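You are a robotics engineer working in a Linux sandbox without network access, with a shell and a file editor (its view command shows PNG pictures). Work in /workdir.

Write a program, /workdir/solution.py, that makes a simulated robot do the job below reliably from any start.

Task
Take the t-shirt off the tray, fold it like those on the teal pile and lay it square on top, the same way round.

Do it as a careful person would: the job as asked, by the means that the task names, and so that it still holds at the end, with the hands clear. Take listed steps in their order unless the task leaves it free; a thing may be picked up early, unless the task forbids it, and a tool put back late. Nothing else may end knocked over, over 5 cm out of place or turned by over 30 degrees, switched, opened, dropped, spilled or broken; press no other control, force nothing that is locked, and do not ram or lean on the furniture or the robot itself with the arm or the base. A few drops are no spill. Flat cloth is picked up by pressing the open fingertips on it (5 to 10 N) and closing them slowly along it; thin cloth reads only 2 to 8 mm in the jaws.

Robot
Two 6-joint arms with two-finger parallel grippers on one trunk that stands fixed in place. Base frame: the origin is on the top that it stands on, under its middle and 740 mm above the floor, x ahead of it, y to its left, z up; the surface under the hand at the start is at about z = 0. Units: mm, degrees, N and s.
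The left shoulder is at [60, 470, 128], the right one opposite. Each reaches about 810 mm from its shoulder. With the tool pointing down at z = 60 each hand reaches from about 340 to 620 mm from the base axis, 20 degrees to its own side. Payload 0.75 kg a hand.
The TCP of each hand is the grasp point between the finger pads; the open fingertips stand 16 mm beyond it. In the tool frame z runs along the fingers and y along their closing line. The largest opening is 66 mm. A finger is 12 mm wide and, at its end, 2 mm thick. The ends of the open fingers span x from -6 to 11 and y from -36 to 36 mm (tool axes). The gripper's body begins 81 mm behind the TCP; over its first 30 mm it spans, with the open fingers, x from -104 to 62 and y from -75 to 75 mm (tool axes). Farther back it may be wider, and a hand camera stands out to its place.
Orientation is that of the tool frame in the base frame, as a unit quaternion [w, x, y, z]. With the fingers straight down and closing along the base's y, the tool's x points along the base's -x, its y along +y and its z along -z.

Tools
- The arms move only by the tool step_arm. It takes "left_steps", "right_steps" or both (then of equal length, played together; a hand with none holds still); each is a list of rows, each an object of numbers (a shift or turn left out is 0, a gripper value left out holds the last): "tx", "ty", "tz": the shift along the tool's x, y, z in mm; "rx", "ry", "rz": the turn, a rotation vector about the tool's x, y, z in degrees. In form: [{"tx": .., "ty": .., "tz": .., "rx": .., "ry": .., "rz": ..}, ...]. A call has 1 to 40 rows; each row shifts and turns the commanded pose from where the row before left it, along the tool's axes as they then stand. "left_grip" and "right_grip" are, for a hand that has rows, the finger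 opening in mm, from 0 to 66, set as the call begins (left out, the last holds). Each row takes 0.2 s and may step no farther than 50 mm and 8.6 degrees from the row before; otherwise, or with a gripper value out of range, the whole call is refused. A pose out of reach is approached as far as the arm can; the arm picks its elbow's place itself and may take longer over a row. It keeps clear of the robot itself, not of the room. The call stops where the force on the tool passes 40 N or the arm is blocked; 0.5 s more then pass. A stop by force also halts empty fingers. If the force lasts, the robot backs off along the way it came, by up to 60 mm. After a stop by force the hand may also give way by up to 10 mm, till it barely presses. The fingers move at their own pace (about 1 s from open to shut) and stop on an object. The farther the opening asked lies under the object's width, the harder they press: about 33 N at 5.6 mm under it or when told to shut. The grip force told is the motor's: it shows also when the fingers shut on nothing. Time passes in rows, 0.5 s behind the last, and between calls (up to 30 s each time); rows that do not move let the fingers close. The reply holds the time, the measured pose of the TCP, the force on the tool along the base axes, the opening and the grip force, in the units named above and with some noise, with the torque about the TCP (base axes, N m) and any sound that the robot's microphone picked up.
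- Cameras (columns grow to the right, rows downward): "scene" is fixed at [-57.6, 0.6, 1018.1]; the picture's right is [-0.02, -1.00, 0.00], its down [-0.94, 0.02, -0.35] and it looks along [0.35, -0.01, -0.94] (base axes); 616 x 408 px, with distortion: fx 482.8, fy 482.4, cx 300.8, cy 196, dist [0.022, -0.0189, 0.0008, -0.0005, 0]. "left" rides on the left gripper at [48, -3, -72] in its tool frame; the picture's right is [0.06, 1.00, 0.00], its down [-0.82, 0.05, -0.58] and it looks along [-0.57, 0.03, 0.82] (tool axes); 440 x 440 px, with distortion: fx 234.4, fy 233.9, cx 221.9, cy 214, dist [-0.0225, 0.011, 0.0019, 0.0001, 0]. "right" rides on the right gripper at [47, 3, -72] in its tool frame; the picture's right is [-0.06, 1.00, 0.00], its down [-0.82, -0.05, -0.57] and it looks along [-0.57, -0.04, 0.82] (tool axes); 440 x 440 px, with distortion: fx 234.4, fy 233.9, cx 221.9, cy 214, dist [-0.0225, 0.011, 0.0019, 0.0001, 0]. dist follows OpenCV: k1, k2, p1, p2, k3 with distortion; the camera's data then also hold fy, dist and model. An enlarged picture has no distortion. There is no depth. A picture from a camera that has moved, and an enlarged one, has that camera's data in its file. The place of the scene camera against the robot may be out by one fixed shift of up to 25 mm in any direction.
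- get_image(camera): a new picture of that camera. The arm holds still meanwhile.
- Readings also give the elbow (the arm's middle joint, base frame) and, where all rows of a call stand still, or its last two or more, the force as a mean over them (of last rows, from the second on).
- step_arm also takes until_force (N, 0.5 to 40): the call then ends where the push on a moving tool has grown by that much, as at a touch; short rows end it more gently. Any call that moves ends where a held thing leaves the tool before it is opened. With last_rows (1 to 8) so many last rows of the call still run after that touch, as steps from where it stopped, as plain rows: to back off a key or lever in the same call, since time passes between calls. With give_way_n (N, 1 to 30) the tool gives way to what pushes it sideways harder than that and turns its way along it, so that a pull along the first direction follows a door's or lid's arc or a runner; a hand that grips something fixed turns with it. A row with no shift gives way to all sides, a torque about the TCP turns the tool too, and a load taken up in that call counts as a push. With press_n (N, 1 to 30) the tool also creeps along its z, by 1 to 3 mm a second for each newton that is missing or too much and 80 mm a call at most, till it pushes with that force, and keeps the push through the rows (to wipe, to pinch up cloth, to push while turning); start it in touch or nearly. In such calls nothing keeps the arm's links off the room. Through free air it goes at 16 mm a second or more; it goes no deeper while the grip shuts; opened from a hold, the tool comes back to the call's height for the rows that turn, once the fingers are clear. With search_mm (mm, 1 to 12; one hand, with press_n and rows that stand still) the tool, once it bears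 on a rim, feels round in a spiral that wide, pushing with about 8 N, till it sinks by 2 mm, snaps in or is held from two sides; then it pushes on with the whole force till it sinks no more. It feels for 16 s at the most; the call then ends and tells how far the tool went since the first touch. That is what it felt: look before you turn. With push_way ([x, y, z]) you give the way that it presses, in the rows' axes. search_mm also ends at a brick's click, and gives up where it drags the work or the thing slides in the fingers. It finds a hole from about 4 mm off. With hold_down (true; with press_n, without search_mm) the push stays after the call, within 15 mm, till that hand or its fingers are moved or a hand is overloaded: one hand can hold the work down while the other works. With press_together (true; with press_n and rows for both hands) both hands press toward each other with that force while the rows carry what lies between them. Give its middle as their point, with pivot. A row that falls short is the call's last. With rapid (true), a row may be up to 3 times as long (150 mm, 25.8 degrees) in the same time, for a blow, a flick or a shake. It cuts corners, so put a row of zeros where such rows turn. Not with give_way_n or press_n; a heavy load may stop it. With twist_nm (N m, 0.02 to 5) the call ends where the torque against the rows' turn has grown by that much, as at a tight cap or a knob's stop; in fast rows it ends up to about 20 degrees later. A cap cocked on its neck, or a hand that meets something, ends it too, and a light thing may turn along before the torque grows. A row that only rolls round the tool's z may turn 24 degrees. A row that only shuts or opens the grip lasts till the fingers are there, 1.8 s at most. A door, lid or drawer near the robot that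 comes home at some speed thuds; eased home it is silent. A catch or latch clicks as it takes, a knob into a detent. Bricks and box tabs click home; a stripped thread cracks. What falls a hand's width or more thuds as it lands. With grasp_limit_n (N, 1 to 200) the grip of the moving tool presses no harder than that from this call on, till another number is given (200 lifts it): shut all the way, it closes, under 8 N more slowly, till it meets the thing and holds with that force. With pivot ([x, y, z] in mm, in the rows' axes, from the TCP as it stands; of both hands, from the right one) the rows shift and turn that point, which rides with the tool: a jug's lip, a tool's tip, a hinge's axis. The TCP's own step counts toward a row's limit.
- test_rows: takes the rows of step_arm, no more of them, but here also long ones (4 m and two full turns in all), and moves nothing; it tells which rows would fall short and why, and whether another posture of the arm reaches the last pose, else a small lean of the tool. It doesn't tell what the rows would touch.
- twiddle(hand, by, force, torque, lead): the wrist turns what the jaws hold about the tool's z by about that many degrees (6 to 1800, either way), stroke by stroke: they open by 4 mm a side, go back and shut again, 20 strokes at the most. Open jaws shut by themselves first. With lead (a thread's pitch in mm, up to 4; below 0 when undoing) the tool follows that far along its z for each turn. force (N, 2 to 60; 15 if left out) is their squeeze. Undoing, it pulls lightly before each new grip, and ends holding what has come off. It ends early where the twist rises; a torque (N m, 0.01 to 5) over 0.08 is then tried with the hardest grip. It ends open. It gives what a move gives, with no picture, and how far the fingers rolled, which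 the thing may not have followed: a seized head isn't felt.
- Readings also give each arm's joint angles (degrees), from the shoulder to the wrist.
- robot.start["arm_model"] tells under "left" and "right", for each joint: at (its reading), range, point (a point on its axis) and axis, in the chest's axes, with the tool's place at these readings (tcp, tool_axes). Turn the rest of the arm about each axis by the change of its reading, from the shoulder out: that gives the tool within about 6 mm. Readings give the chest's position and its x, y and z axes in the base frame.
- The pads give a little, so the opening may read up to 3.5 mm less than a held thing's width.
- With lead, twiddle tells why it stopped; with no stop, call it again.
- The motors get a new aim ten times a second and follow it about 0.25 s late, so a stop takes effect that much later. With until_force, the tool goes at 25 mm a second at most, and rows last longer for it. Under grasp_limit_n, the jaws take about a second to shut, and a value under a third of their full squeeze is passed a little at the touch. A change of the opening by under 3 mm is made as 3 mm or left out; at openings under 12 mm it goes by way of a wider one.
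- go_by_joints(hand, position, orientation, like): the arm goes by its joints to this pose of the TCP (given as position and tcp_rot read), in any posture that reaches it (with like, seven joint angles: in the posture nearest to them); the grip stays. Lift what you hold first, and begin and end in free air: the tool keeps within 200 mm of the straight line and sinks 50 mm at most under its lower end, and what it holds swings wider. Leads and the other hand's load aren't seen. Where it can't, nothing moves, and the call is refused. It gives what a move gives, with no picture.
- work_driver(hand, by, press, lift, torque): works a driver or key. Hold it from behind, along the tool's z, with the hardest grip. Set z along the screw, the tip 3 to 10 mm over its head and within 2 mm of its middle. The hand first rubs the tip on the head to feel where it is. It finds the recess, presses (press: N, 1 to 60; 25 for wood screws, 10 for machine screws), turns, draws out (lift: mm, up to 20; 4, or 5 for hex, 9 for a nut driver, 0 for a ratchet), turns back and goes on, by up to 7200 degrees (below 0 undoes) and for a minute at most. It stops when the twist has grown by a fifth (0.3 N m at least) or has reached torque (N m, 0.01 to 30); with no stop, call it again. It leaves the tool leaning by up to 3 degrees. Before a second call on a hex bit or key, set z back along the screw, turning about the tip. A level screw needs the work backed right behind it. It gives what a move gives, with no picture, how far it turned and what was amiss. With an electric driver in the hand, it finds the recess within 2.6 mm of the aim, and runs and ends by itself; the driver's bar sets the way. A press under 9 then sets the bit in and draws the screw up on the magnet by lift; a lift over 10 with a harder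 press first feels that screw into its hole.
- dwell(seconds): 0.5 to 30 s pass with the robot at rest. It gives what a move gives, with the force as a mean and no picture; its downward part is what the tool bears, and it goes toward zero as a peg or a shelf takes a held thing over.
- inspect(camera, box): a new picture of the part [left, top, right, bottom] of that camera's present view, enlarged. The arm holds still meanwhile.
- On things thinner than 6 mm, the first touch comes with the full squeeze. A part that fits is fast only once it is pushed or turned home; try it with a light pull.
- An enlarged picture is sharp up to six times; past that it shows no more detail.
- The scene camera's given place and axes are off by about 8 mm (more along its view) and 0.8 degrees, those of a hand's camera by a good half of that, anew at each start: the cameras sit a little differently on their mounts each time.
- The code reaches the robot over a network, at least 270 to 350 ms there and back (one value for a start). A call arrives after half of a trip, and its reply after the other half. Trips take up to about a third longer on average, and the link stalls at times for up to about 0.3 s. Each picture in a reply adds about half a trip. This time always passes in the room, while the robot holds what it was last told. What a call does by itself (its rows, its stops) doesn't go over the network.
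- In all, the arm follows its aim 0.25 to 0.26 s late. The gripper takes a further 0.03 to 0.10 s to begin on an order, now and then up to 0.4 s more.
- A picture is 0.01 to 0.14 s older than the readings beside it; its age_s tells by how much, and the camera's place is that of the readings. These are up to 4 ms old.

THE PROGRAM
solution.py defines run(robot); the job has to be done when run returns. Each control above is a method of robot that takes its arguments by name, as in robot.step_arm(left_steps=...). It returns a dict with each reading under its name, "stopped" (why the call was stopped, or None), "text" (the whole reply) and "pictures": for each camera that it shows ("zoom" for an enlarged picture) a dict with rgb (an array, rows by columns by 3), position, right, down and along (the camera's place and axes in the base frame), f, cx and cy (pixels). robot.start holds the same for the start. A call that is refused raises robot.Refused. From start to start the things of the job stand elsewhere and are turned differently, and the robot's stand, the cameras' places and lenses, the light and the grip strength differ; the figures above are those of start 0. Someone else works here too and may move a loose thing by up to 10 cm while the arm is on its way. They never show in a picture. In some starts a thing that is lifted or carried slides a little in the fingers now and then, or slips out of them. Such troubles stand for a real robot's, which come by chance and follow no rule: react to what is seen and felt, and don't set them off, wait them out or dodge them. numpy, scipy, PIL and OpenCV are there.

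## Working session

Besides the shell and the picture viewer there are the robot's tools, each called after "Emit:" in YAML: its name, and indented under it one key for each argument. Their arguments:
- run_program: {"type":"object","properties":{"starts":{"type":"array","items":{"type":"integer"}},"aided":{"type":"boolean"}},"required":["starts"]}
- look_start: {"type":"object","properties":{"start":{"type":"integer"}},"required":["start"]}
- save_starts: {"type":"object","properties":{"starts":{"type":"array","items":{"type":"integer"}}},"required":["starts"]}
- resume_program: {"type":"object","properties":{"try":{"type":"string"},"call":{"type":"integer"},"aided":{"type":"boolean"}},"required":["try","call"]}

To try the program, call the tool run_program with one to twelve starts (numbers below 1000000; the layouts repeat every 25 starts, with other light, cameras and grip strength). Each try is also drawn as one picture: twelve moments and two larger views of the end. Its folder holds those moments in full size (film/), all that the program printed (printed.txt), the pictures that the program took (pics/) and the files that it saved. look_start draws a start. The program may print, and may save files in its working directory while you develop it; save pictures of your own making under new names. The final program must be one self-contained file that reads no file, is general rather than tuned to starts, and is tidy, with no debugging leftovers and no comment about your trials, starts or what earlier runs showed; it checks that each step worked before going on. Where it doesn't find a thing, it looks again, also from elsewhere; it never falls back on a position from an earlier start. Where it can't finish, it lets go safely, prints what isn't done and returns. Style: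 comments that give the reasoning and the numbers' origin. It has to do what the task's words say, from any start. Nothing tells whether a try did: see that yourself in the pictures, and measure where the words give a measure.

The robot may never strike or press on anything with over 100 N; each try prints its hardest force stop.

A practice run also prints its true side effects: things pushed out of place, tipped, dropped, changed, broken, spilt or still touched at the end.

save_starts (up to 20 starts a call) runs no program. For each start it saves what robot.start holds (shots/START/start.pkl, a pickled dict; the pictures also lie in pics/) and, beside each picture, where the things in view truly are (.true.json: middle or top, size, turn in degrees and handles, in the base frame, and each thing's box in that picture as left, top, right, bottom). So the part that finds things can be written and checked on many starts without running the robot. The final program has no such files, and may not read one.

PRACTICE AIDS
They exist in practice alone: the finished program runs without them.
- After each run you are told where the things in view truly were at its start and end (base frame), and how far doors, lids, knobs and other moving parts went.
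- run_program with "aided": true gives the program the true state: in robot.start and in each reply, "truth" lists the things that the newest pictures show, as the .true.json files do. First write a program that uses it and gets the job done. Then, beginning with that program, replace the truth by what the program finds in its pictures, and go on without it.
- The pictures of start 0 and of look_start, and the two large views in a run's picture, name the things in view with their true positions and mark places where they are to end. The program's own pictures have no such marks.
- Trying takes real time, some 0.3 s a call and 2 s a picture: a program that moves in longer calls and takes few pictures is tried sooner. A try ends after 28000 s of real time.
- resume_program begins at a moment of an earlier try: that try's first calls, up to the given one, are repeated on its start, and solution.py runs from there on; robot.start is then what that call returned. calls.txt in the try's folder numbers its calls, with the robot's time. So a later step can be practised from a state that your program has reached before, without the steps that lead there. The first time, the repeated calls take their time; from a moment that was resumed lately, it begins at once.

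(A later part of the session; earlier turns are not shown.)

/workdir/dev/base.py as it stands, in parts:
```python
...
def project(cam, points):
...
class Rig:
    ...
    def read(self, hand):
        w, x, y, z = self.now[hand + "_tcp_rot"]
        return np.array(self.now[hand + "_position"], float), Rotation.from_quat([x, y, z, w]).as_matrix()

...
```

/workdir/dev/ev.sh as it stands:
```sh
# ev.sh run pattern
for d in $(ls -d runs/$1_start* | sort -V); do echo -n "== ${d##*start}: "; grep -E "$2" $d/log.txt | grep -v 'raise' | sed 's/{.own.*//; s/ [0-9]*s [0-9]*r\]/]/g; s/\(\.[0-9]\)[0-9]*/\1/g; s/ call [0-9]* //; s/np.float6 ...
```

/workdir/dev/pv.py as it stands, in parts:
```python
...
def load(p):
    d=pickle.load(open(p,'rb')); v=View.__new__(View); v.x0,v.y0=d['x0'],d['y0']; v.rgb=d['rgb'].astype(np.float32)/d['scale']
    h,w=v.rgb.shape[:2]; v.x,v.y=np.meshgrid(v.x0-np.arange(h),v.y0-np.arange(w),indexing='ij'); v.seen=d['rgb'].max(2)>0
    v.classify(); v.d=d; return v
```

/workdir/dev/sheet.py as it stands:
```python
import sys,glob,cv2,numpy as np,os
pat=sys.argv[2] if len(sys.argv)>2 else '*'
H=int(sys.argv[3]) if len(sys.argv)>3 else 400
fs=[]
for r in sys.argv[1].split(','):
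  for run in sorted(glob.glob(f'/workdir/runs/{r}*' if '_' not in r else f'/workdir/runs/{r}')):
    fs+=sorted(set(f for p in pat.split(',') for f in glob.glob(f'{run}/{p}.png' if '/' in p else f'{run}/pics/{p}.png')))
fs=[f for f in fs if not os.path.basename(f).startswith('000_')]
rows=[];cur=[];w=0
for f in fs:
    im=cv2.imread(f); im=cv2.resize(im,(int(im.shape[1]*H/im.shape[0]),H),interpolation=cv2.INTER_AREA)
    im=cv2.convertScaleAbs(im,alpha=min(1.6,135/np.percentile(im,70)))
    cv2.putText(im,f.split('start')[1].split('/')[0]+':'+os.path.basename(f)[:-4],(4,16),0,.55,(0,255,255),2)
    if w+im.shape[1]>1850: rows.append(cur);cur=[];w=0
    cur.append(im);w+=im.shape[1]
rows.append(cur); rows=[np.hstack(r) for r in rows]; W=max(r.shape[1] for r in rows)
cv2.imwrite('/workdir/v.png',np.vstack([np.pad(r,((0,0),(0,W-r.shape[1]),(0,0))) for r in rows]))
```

View /workdir/v1.png

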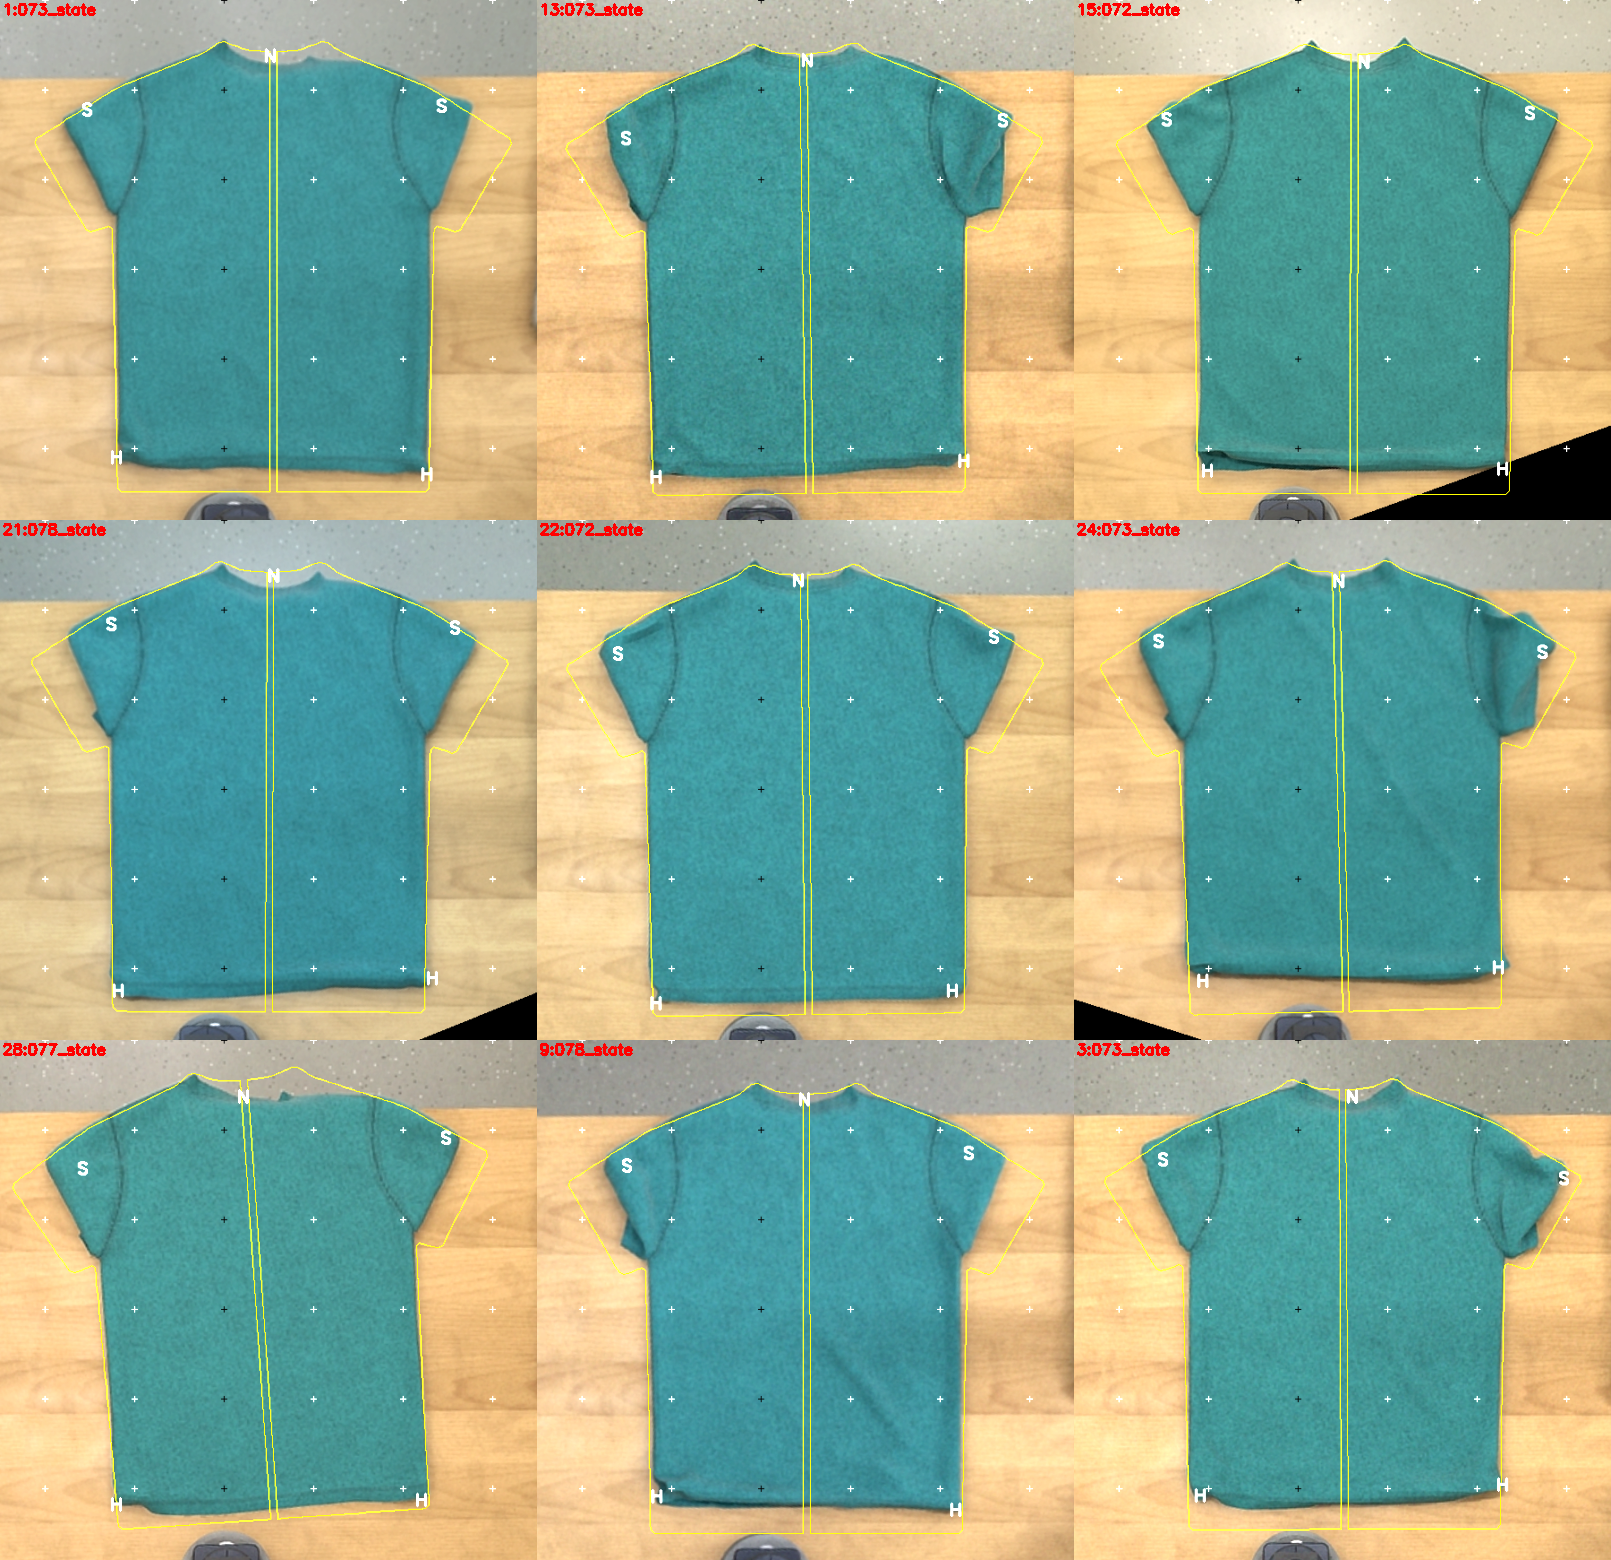

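View /workdir/v.png

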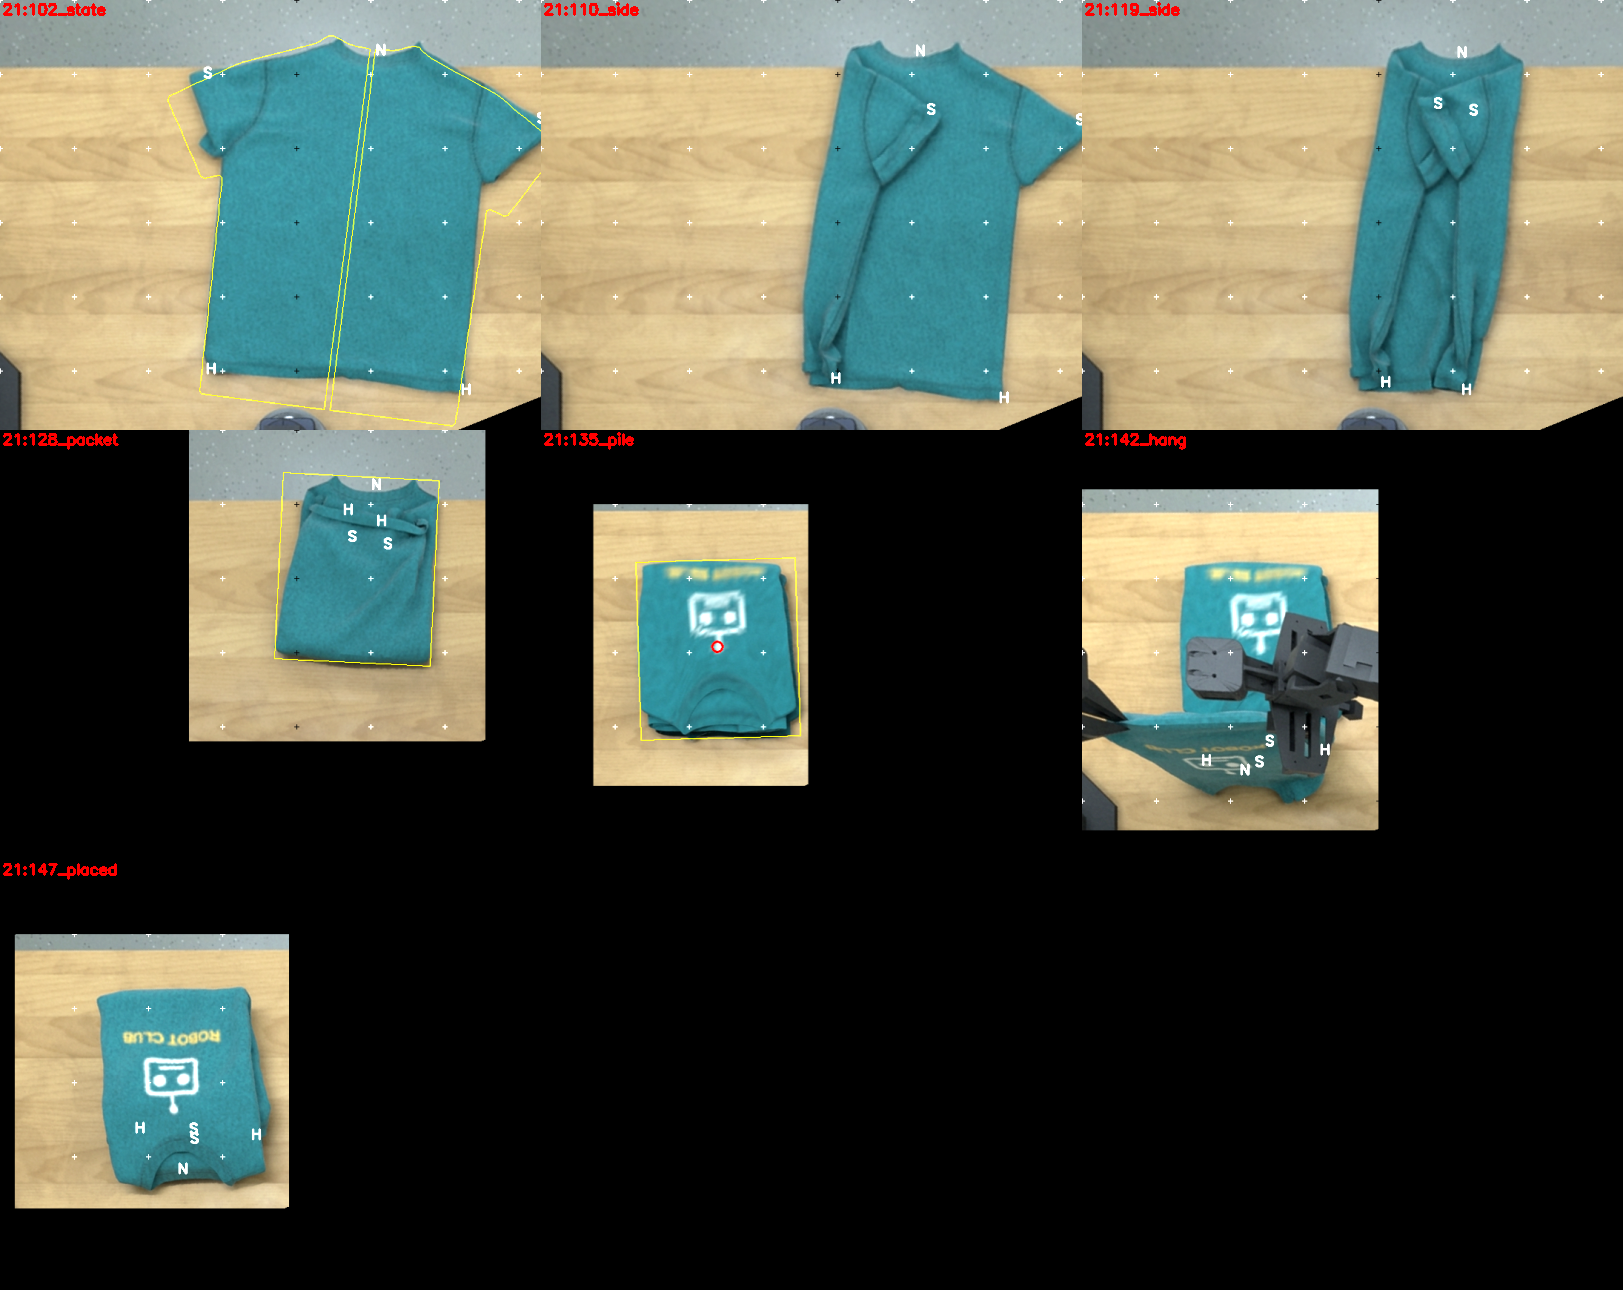

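```bash
cd /workdir; python3 dev/sheet.py 024_start0,024_start7,024_start18,024_start21,024_start28 'dbg/0[4-9]*state,dbg/*line,dbg/*diag' 230; bash dev/ev.sh 024 'diag|half' 40
```

```text
== 0: [53] half 236.3|[55] diag 0.4|[62] half 236.1|[78] half 246.0|[80] diag 0.4|[87] half 233.1|[104] half 245.3|[106] diag 0.4|[113] half 235.2|[123] half 156.8|
== 1: [53] diag 0.4|
== 3: [53] diag 0.3|[102] diag 0.3|
== 7: [53] half 232.6|[55] diag 0.4|[62] half 234.9|[78] half 244.4|[80] diag 0.5|[87] half 222.5|[103] half 247.0|[105] diag 0.5|[112] half 223.0|[129] half 247.3|[131] diag 0.5|[138] half 222.4|
== 9: [52] half 240.7|[54] diag 0.4|[61] half 234.2|[72] half 151.3|[97] half 153.9|
== 13: [52] diag 0.4|
== 15: [52] diag 0.4|
== 18: [53] half 229.6|[55] diag 0.5|[62] half 234.3|[78] half 245.2|[80] diag 0.5|[87] half 227.1|[103] half 245.9|[105] diag 0.3|[112] half 233.3|[128] half 246.0|[130] diag 0.3|[137] half 234.3|[148] half 157.5|
== 21: [53] half 244.8|[55] diag 0.3|[62] half 235.7|[72] half 155.3|[128] CK half|
== 22: [52] diag 0.3|
== 24: [53] diag 0.3|[94] diag 0.3|
== 28: [52] half 243.5|[54] diag 0.3|[61] half 234.9|[71] half 153.9|[96] half 156.4|
```

View /workdir/v.png

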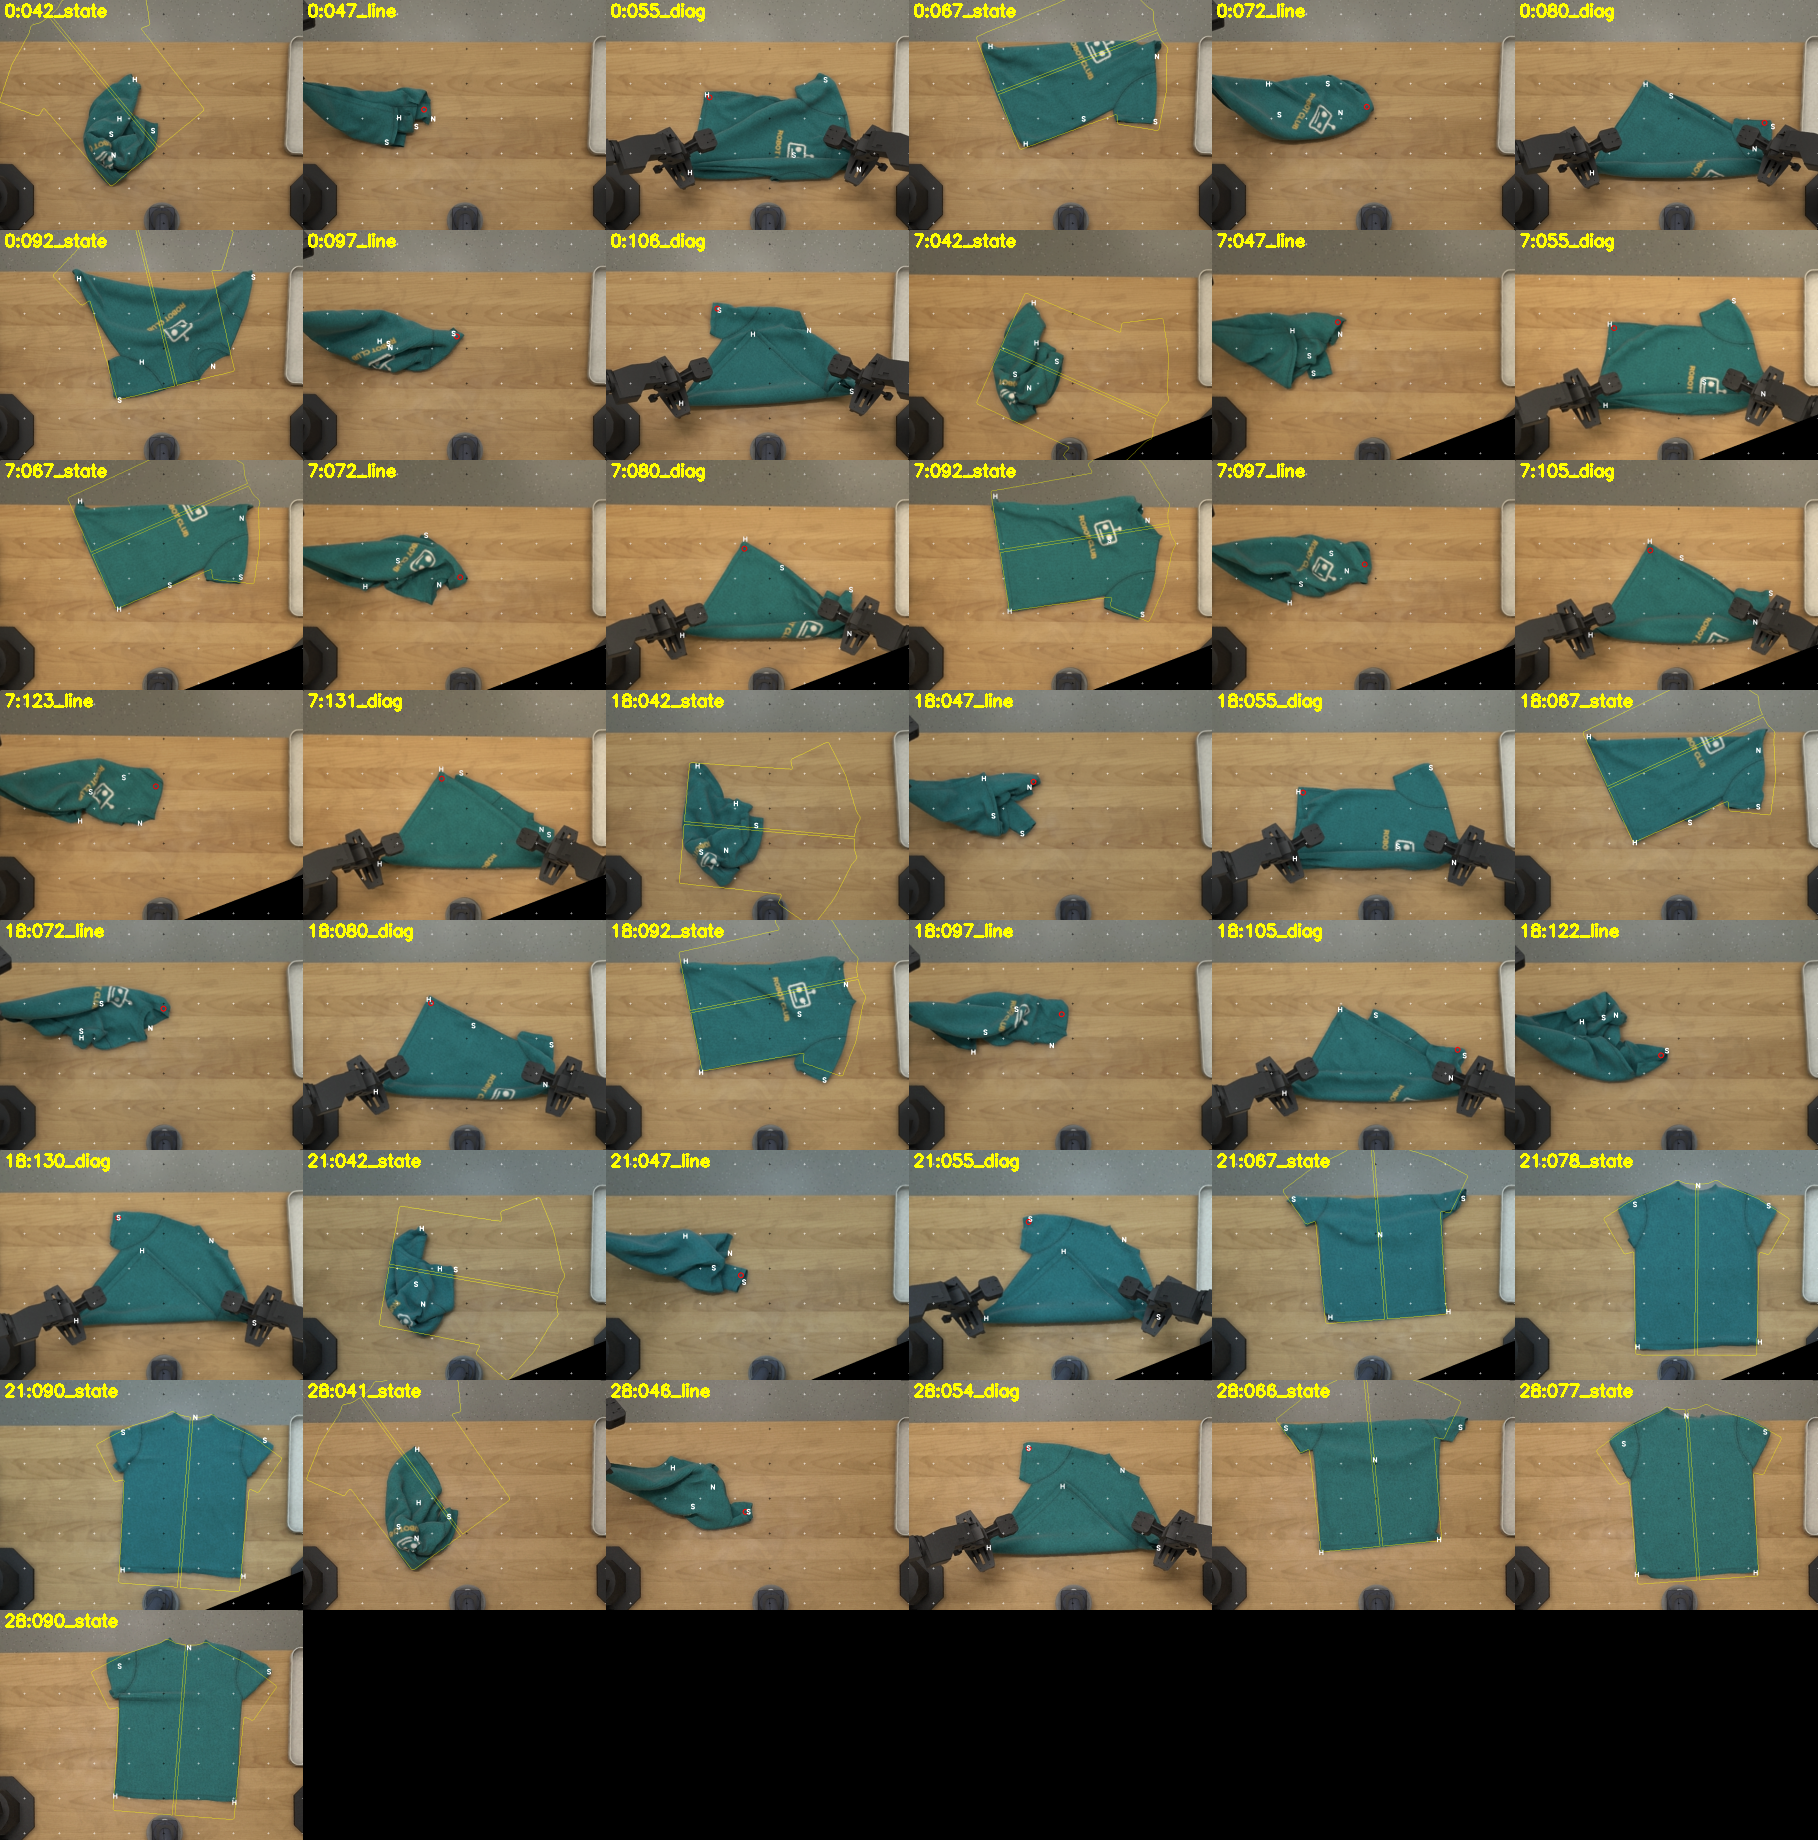

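```bash
cd /workdir; ls runs/024_start21 runs/024_start21/film runs/024_start21/dbg; python3 - <<'E'
import cv2,numpy as np,glob
a=cv2.imread('runs/024_start21/dbg/999_profile.png'); a=cv2.resize(a,None,fx=2,fy=2)
b=cv2.imread(sorted(glob.glob('runs/024_start21/dbg/*survey.png'))[-1]); c=cv2.imread(sorted(glob.glob('runs/024_start21/dbg/*survey.png'))[0])
H=540
cv2.imwrite('v.png',np.hstack([cv2.resize(i,(int(i.shape[1]*H/i.shape[0]),H)) for i in (a,c,b)]))
E
```

```text
runs/024_start21:
calls.txt
dbg
film
film.png
log.txt
pics
printed.txt
solution.py
st_102.pkl
st_119.pkl
st_128.pkl
st_135.pkl
st_147.pkl
st_159.pkl
st_40.pkl

runs/024_start21/dbg:
023_survey.pkl
023_survey.png
025_heap.pkl
025_heap.png
034_tray.pkl
034_tray.png
042_state.pkl
042_state.png
047_line.pkl
047_line.png
055_diag.pkl
055_diag.png
067_state.pkl
067_state.png
078_state.pkl
078_state.png
090_state.pkl
090_state.png
102_state.pkl
102_state.png
110_side.pkl
110_side.png
119_side.pkl
119_side.png
128_packet.pkl
128_packet.png
135_pile.pkl
135_pile.png
142_hang.pkl
142_hang.png
147_placed.pkl
147_placed.png
158_survey.pkl
158_survey.png
166_tray.pkl
166_tray.png
999_profile.png

runs/024_start21/film:
00_0s.png
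01_24s.png
02_46s.png
03_71s.png
04_97s.png
05_117s.png
06_154s.png
07_192s.png
08_246s.png
09_311s.png
10_367s.png
11_445s.png
```

View /workdir/v.png

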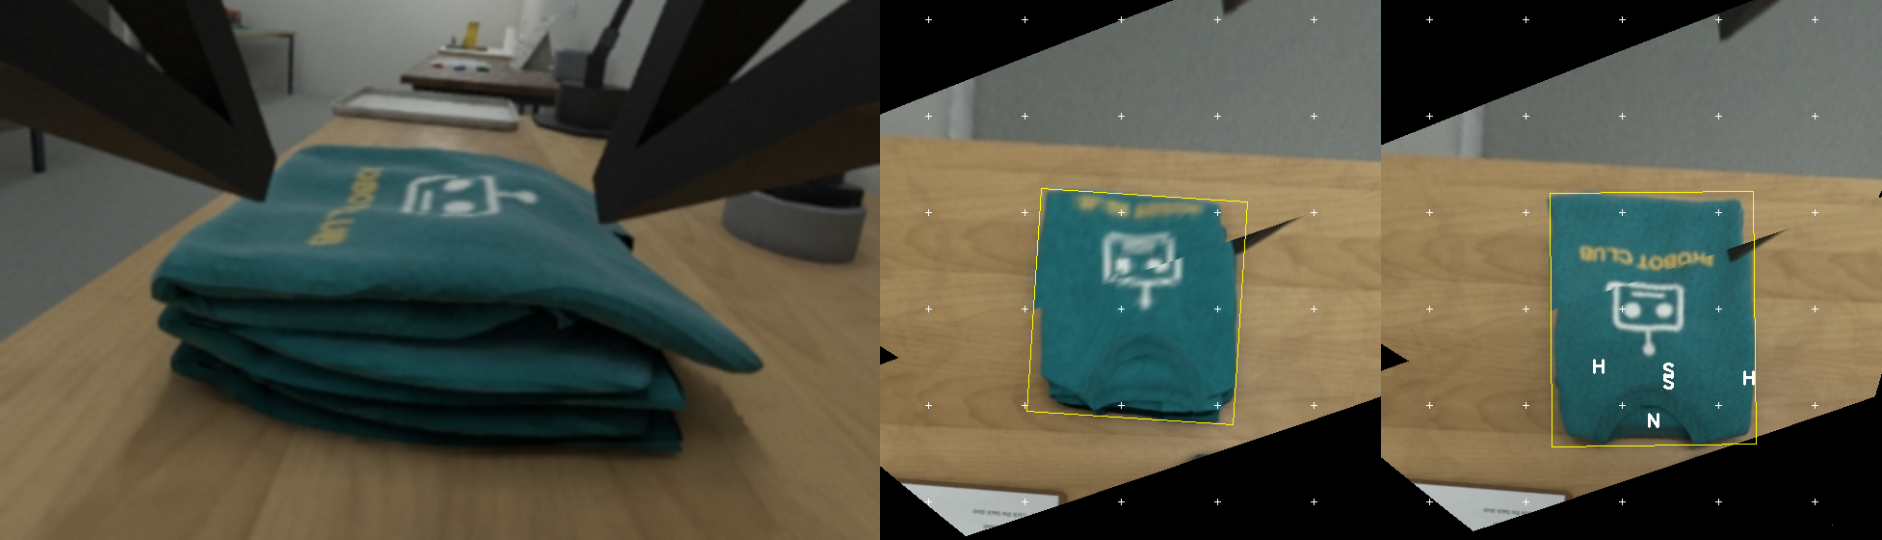

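```bash
cd /workdir; grep -h -E 'left the|slip|slid|leaves|no longer' runs/*/log.txt | cut -c1-220 | sort | uniq -c | sort -rn | head -12; grep -l -E 'left the|slip' runs/*/log.txt; python3 - <<'E'
import sys,pickle,glob,numpy as np
sys.path.insert(0,'dev'); from base import *
out=[]
for f in sorted(glob.glob('shots/*/start.pkl'),key=lambda s:int(s.split('/')[1])):
    c=pickle.load(open(f,'rb'))['pictures']['scene']; H,W=c['rgb'].shape[:2]
    r=[]
    for x in (70,300,540):
        ys=np.arange(-900,1000,5.); uv=project(c,np.c_[np.full_like(ys,x),ys,ys*0]); ok=(uv[:,0]>1)&(uv[:,0]<W-2)&(uv[:,1]>1)&(uv[:,1]<H-2)
        r+= [ys[ok].min(),ys[ok].max()] if ok.any() else [0,0]
    out.append([int(f.split('/')[1])]+r+list(c['position'].round()))
out=np.array(out).astype(int)
bad=(out[:,1]>-250)|(out[:,2]<150)|(out[:,3]>-420)|(out[:,4]<330)|(out[:,5]>-350)|(out[:,6]<330)
print(len(out)); print(out[bad]); print(out[:,7:].min(0),out[:,7:].max(0))
E
```

```text
      1 [97 251s 1520r] TROUBLE stopped in row 4 (left hand): the held thing left the tool; the commanded pose is now the measured one
      1 [97 251s 1520r]    l [346.  107.4  70.1] F[ 0.4  0.7 -0.1] g0.0/24 r [521.5 -96.8  61.7] F[7.5 6.2 2.3] g1.6/33 stopped in row 4 (left hand): the held thing left the tool; the commanded pose is now the measured one
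runs/022_start9/log.txt
88
[[  15 -190  520 -610  665 -585  820  -19 -126 1027]
 [  25 -755   85 -705  135 -655  185  191  -58 1095]
 [  60 -835  175 -900  335 -840  275   32 -149 1065]
 [  67 -195  465 -640  625 -595  790   21 -168 1033]
 [  74 -900  335 -900  340 -760 -120  616  -55 1047]
 [  75 -140  505 -580  685 -550  800   83 -131 1042]
 [  77 -240  530 -660  680 -620  835   47 -131 1056]
 [  82 -900   50 -850  220 -675  340  130  -58 1122]]
[ -98 -200  976] [ 616  222 1440]
```

```bash
cd /workdir; python3 - <<'E'
import cv2,numpy as np,pickle
ims=[]
for s in (25,60,74,82,75,15):
    c=pickle.load(open(f'shots/{s}/start.pkl','rb'))['pictures']['scene']; im=c['rgb'][:,:,::-1].copy(); cv2.putText(im,str(s),(5,25),0,1,(0,0,255),2); ims.append(cv2.resize(im,(616,408)))
    print(s,c['position'].round(),c['along'].round(2),c['right'].round(2))
cv2.imwrite('v.png',np.vstack([np.hstack(ims[:3]),np.hstack(ims[3:])]))
import glob
P=np.array([[int(f.split('/')[1]),*pickle.load(open(f,'rb'))['pictures']['scene']['position']] for f in glob.glob('shots/*/start.pkl')]); P=P[P[:,0].argsort()]
print(P[(P[:,1]>100)|(P[:,3]>1200)].round())
E
```

```text
25 [ 191.  -58. 1095.] [ 0.04 -0.2  -0.98] [-0.98 -0.21  0.  ]
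60 [  32. -149. 1065.] [ 0.25 -0.1  -0.96] [-0.39 -0.92  0.  ]
74 [ 616.  -55. 1047.] [-0.39 -0.2  -0.9 ] [-0.46  0.89  0.  ]
82 [ 130.  -58. 1122.] [ 0.15 -0.2  -0.97] [-0.8  -0.59  0.  ]
75 [  83. -131. 1042.] [ 0.3   0.16 -0.94] [ 0.46 -0.89  0.  ]
15 [ -19. -126. 1027.] [ 0.39  0.14 -0.91] [ 0.34 -0.94  0.  ]
[[   8.  178.   63. 1061.]
 [  13.  146.    7. 1086.]
 [  16.  -84.  -86. 1332.]
 [  17.  135.   23. 1035.]
 [  19.    6. -168. 1408.]
 [  22.  104.   38. 1075.]
 [  23.  114.   98. 1072.]
 [  25.  191.  -58. 1095.]
 [  26.  116.  -31. 1077.]
 [  29.  101.   28. 1067.]
 [  30.  106.   26. 1033.]
 [  33.  178.   87. 1040.]
 [  40.  124.   88. 1034.]
 [  41.  121.   14. 1096.]
 [  45.  -12.  -39. 1409.]
 [  46.  125.  -33. 1098.]
 [  49.  -70.   12. 1379.]
 [  52.  140.  182. 1026.]
 [  57.  161.  113. 1069.]
 [  63.    5.  -27. 1399.]
 [  64.  114.   94. 1038.]
 [  65.  -98.   80. 1365.]
 [  66.  -38.  -74. 1440.]
 [  69.  112.   50. 1042.]
 [  74.  616.  -55. 1047.]
 [  78.  -51. -173. 1337.]
 [  82.  130.  -58. 1122.]
 [  83.   13.  222. 1392.]
 [  84.  -29.   42. 1393.]
 [  86.  -94.  -43. 1390.]
 [  87.  154.   83. 1082.]]
```

View /workdir/v.png

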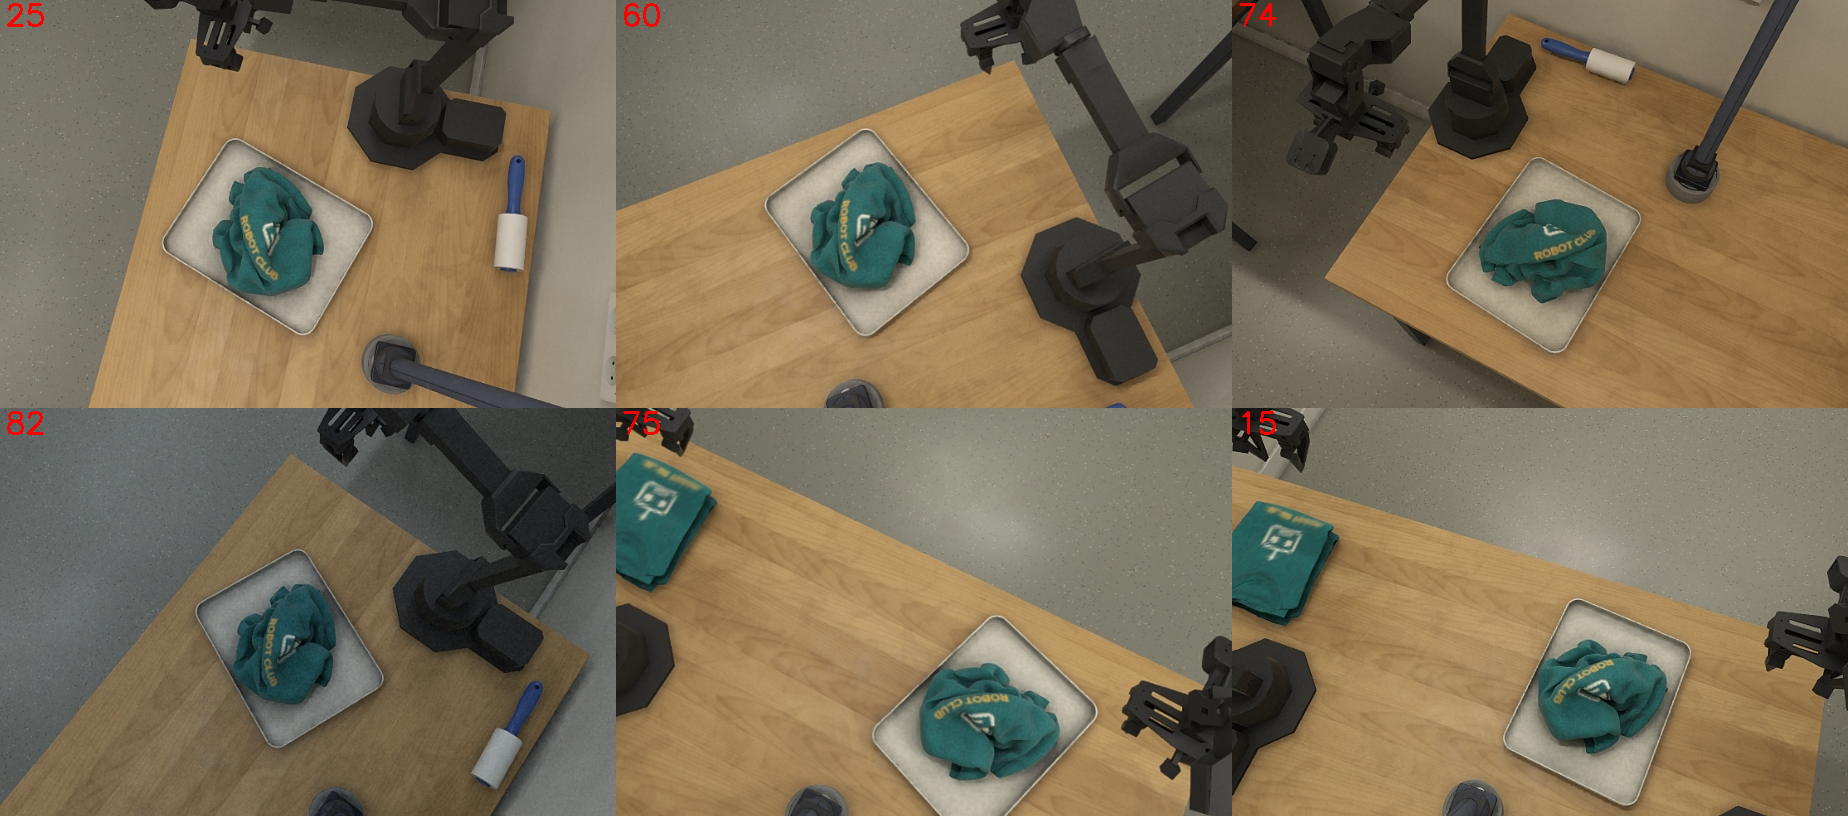

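```bash
cd /workdir; python3 - <<'E'
import glob,pickle,json,re,numpy as np
np.set_printoptions(precision=0,suppress=True,linewidth=200)
for d in sorted(glob.glob('runs/02[1-4]_start*')):
    s=int(d.split('start')[1]); L=open(d+'/log.txt').read()
    T=json.load(open(glob.glob(f'shots/{s}/pics/*scene*.true.json')[0])); T=T if isinstance(T,list) else T.get('things',T)
    tr=[t for t in T if 'tray' in t['name']][0]
    a=re.search(r'\] tray (\[.*?\]) (\S+)',L); b=re.search(r'\] pile (\[.*?\]) (\S+) (\[.*?\])',L); c=re.search(r'calibration (.*)',L)
    f=lambda x:np.array(x.strip('[]').split(),float)
    if a and d>='runs/023': print(d[5:], 'tray err',f(a[1])-(tr.get('centre') or tr.get('middle') or tr.get('top'))[:2], 'pile',b and (f(b[1]),round(float(b[2]),1),f(b[3])), c and c[1])
print(T)
E
```

```text
023_start0 tray err [6. 4.] pile (array([314., 576.]), -0.8, array([228., 197.])) [0.5 1.3 0.7 0.2 0.4 0.9 0.7 1.9 0.5 2.4 0.1 0.2]
023_start1 tray err [3. 2.] pile (array([321., 586.]), 0.0, array([240., 207.])) [1.3 2.5 0.1 0.8 0.2 0.6 0.4 1.  0.5 1.1 0.7 0.8]
023_start13 tray err [6. 3.] pile (array([314., 574.]), -1.3, array([235., 210.])) [0.4 1.3 1.5 0.8 0.9 0.8 0.4 0.8 0.5 1.3 0.1 0.6]
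023_start15 tray err [5. 3.] pile (array([316., 583.]), -1.2, array([230., 201.])) [0.6 0.6 0.3 0.3 0.1 0.2 0.7 0.4 0.1 0.6 0.3 0.6]
023_start18 tray err [5. 0.] pile (array([322., 572.]), -5.0, array([236., 221.])) [0.4 0.8 0.7 1.1 0.8 0.9 0.4 0.  0.7 0.7 0.3 0.3]
023_start21 tray err [-2.  4.] pile (array([302., 584.]), -3.2, array([232., 213.])) [1.4 0.9 0.8 0.5 0.6 0.6 0.4 1.1 1.  1.3 0.3 0.7]
023_start22 tray err [ 2. -2.] pile (array([306., 572.]), 0.0, array([231., 199.])) [0.7 0.9 0.8 0.8 0.3 1.5 0.7 1.2 0.4 0.8 0.3 0.7]
023_start24 tray err [14. -5.] pile (array([346., 580.]), 0.0, array([250., 206.])) [1.1 1.7 0.8 2.3 0.4 3.4 1.4 0.9 0.6 0.3 0.5 0.9]
023_start28 tray err [3. 1.] pile (array([317., 576.]), 0.0, array([232., 204.])) [0.3 0.9 0.4 0.7 0.6 0.7 1.3 1.  0.8 1.2 0.5 0.7]
023_start3 tray err [2. 2.] pile (array([312., 574.]), 0.0, array([233., 200.])) [0.2 0.3 0.5 1.1 0.7 0.9 1.  0.7 0.4 0.8 0.2 0.3]
023_start7 tray err [-3.  3.] pile (array([300., 576.]), 0.8, array([227., 201.])) [0.6 1.2 0.7 0.7 0.5 1.  0.9 1.  0.3 0.6 0.3 0.6]
023_start9 tray err [ 2. -0.] pile (array([328., 574.]), 0.0, array([243., 207.])) [0.9 1.5 0.6 0.8 0.4 0.9 0.9 0.9 1.3 1.4 0.4 0.8]
024_start0 tray err [5. 4.] pile (array([314., 576.]), 0.0, array([230., 196.])) [0.5 1.2 0.7 0.1 0.5 0.7 0.7 1.7 0.4 2.3 0.1 0.3]
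024_start1 tray err [2. 2.] pile (array([322., 588.]), 0.0, array([239., 207.])) [1.1 2.3 0.2 1.1 0.1 0.9 0.3 1.1 0.3 1.1 0.8 0.7]
024_start13 tray err [6. 3.] pile (array([313., 572.]), 0.0, array([236., 207.])) [0.5 1.2 0.7 0.8 0.4 0.7 0.2 0.9 0.6 1.2 0.1 0.7]
024_start15 tray err [6. 3.] pile (array([318., 583.]), 0.0, array([233., 198.])) [0.5 0.7 0.5 0.2 0.3 0.3 0.6 0.4 0.3 0.5 0.1 0.6]
024_start18 tray err [ 5. -0.] pile (array([321., 572.]), -5.4, array([235., 221.])) [0.6 0.8 0.6 0.8 0.7 0.5 0.3 0.1 0.8 0.6 0.4 0.4]
024_start21 tray err [-2.  4.] pile (array([302., 584.]), -3.8, array([231., 214.])) [1.4 0.9 0.5 0.6 0.5 0.6 0.3 1.  1.1 1.2 0.2 0.7]
024_start22 tray err [ 2. -3.] pile (array([306., 572.]), 0.0, array([231., 199.])) [0.8 0.7 0.8 0.7 0.3 1.3 0.6 1.7 0.7 0.8 0.2 0.9]
024_start24 tray err [ 8. -4.] pile (array([339., 578.]), -0.7, array([245., 206.])) [0.8 1.7 0.7 1.1 0.5 1.7 0.7 0.6 0.4 1.1 0.2 0.7]
024_start28 tray err [ 7. -1.] pile (array([320., 576.]), 0.0, array([234., 205.])) [0.4 0.3 0.7 2.7 0.8 7.1 1.6 1.4 0.6 0.9 0.5 1.5]
024_start3 tray err [2. 1.] pile (array([314., 574.]), 0.0, array([235., 200.])) [0.3 0.1 0.8 0.9 1.  0.6 0.8 0.7 0.5 0.7 0.3 0.4]
024_start7 tray err [-7.  5.] pile (array([296., 576.]), 0.0, array([225., 201.])) [ 0.9  1.4  0.7  2.7  0.2 49.9  1.4  1.9  0.2  1.7  0.3  1. ]
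024_start9 tray err [ 2. -0.] pile (array([328., 572.]), -1.5, array([241., 209.])) [0.9 1.3 0.7 0.8 0.5 0.8 0.8 0.8 1.  1.1 0.4 0.7]
[{'name': 'teal t-shirt', 'centre': [264.0, -205.0, 32.0], 'corners': [[378.0, -244.0, 14.0], [230.0, -90.0, 26.0], [157.0, -242.0, 6.0], [344.0, -307.0, 11.0]], 'top_z': 97.0, 'own_corners': [[371.0, -240.0, 6.0], [257.0, -145.0, 5.0], [261.0, -164.0, 24.0], [310.0, -281.0, 5.0]], 'lies_open': 0.21, 'neck': [194.0, -194.0, 9.0], 'box': [376, 145, 473, 252]}, {'name': 'folded teal t-shirt', 'centre': [321.0, 583.0, 31.0], 'size': [215.0, 244.0, 21.0], 'yaw': 91.0, 'tilt': 0, 'foot_top_z': [21.0, 41.0], 'box': [12, 190, 118, 309]}, {'name': 'folded teal t-shirt', 'centre': [313.0, 578.0, 10.0], 'size': [215.0, 244.0, 21.0], 'yaw': 89.0, 'tilt': 0, 'foot_top_z': [-2.0, 22.0], 'box': [32, 195, 124, 310]}, {'name': 'laundry tray', 'centre': [262.0, -206.0, 11.0], 'size': [260.0, 330.0, 22.0], 'yaw': 98.0, 'tilt': 0, 'foot_top_z': [0.0, 22.0], 'box': [348, 115, 513, 287]}]
```

```bash
cd /workdir; ls runs/024_start0/pics | head -40; head -c 900 runs/024_start0/pics/0*_left.json | head -40; grep -E '^\[(3[5-9]|40) ' runs/024_start0/log.txt | cut -c1-150; cat dev/pv.py
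```

```text
000_left.json
000_left.png
000_right.json
000_right.png
000_scene.json
000_scene.png
002_zoom.json
002_zoom.png
003_zoom.json
003_zoom.png
006_zoom.json
006_zoom.png
007_zoom.json
007_zoom.png
009_zoom.json
009_zoom.png
010_zoom.json
010_zoom.png
013_zoom.json
013_zoom.png
014_zoom.json
014_zoom.png
016_zoom.json
016_zoom.png
017_zoom.json
017_zoom.png
020_zoom.json
020_zoom.png
021_zoom.json
021_zoom.png
025_left.json
025_left.png
027_left.json
027_left.png
030_zoom.json
030_zoom.png
043_zoom.json
043_zoom.png
052_zoom.json
052_zoom.png
==> runs/024_start0/pics/000_left.json <==
{"position": [349.3, 466.5, 276.0], "right": [-0.0601, 0.9982, 0.0022], "down": [0.8224, 0.0483, 0.5668], "along": [0.5657, 0.0359, -0.8239], "f": 234.4, "cx": 221.9, "cy": 214.0, "fy": 233.9, "dist": [-0.0225, 0.011, 0.0019, 0.0001, 0], "model": "radial", "age_s": 0.044}
==> runs/024_start0/pics/025_left.json <==
{"position": [137.1, 550.7, 374.6], "right": [-0.3104, 0.9465, -0.0876], "down": [0.6709, 0.2835, 0.6853], "along": [0.6735, 0.1539, -0.7231], "f": 234.4, "cx": 221.9, "cy": 214.0, "fy": 233.9, "dist": [-0.0225, 0.011, 0.0019, 0.0001, 0], "model": "radial", "age_s": 0.04}
==> runs/024_start0/pics/027_left.json <==
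{"position": [171.8, 540.3, 351.9], "right": [-0.3032, 0.9477, -0.1002], "down": [0.3642, 0.2124, 0.9067], "along": [0.8806, 0.2384, -0.4096], "f": 234.4, "cx": 221.9, "cy": 214.0, "fy": 233.9, "dist": [-0.0225, 0.011, 0.0019, 0.0001, 0], "model": "radial", "age_s": 0.047}[35 61s 309r]    r [ 229.8 -300.6   13.4] F[0.2 2.  3.9] g39.7/0
[36 63s 310r]    r [ 229.7 -300.9   12.7] F[0.3 1.3 8.9] g2.9/33
[37 66s 314r]    r [ 360.6 -612.4   12.1] F[-6.3  5.4  3.9] g2.6/33
[38 68s 315r]    r [ 359.6 -615.    10.8] F[-4.8  3.9 -0.2] g29.6/0
[39 70s 316r]    r [ 361.  -616.5  103.7] F[-1.7  0.3 -4.3] g29.6/0
[40 71s 318r]    r [ 299.8 -541.2  229.9] F[-1.2  0.2 -4.9] g29.6/0
[40 71s 318r] CK tray call 40 {'own_corners': [[299, 128, 2], [412, 84, 3], [255, 151, 28], [265, 31, 1]], 'neck': [195, 145, 3], 'lies_open': 0.24, '
import sys; sys.path.insert(0,'/workdir/dev')
import pickle
from job import *
np.set_printoptions(precision=1,suppress=True,linewidth=200)
def load(p):
    d=pickle.load(open(p,'rb')); v=View.__new__(View); v.x0,v.y0=d['x0'],d['y0']; v.rgb=d['rgb'].astype(np.float32)/d['scale']
    h,w=v.rgb.shape[:2]; v.x,v.y=np.meshgrid(v.x0-np.arange(h),v.y0-np.arange(w),indexing='ij'); v.seen=d['rgb'].max(2)>0
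    v.classify(); v.d=d; return v
```

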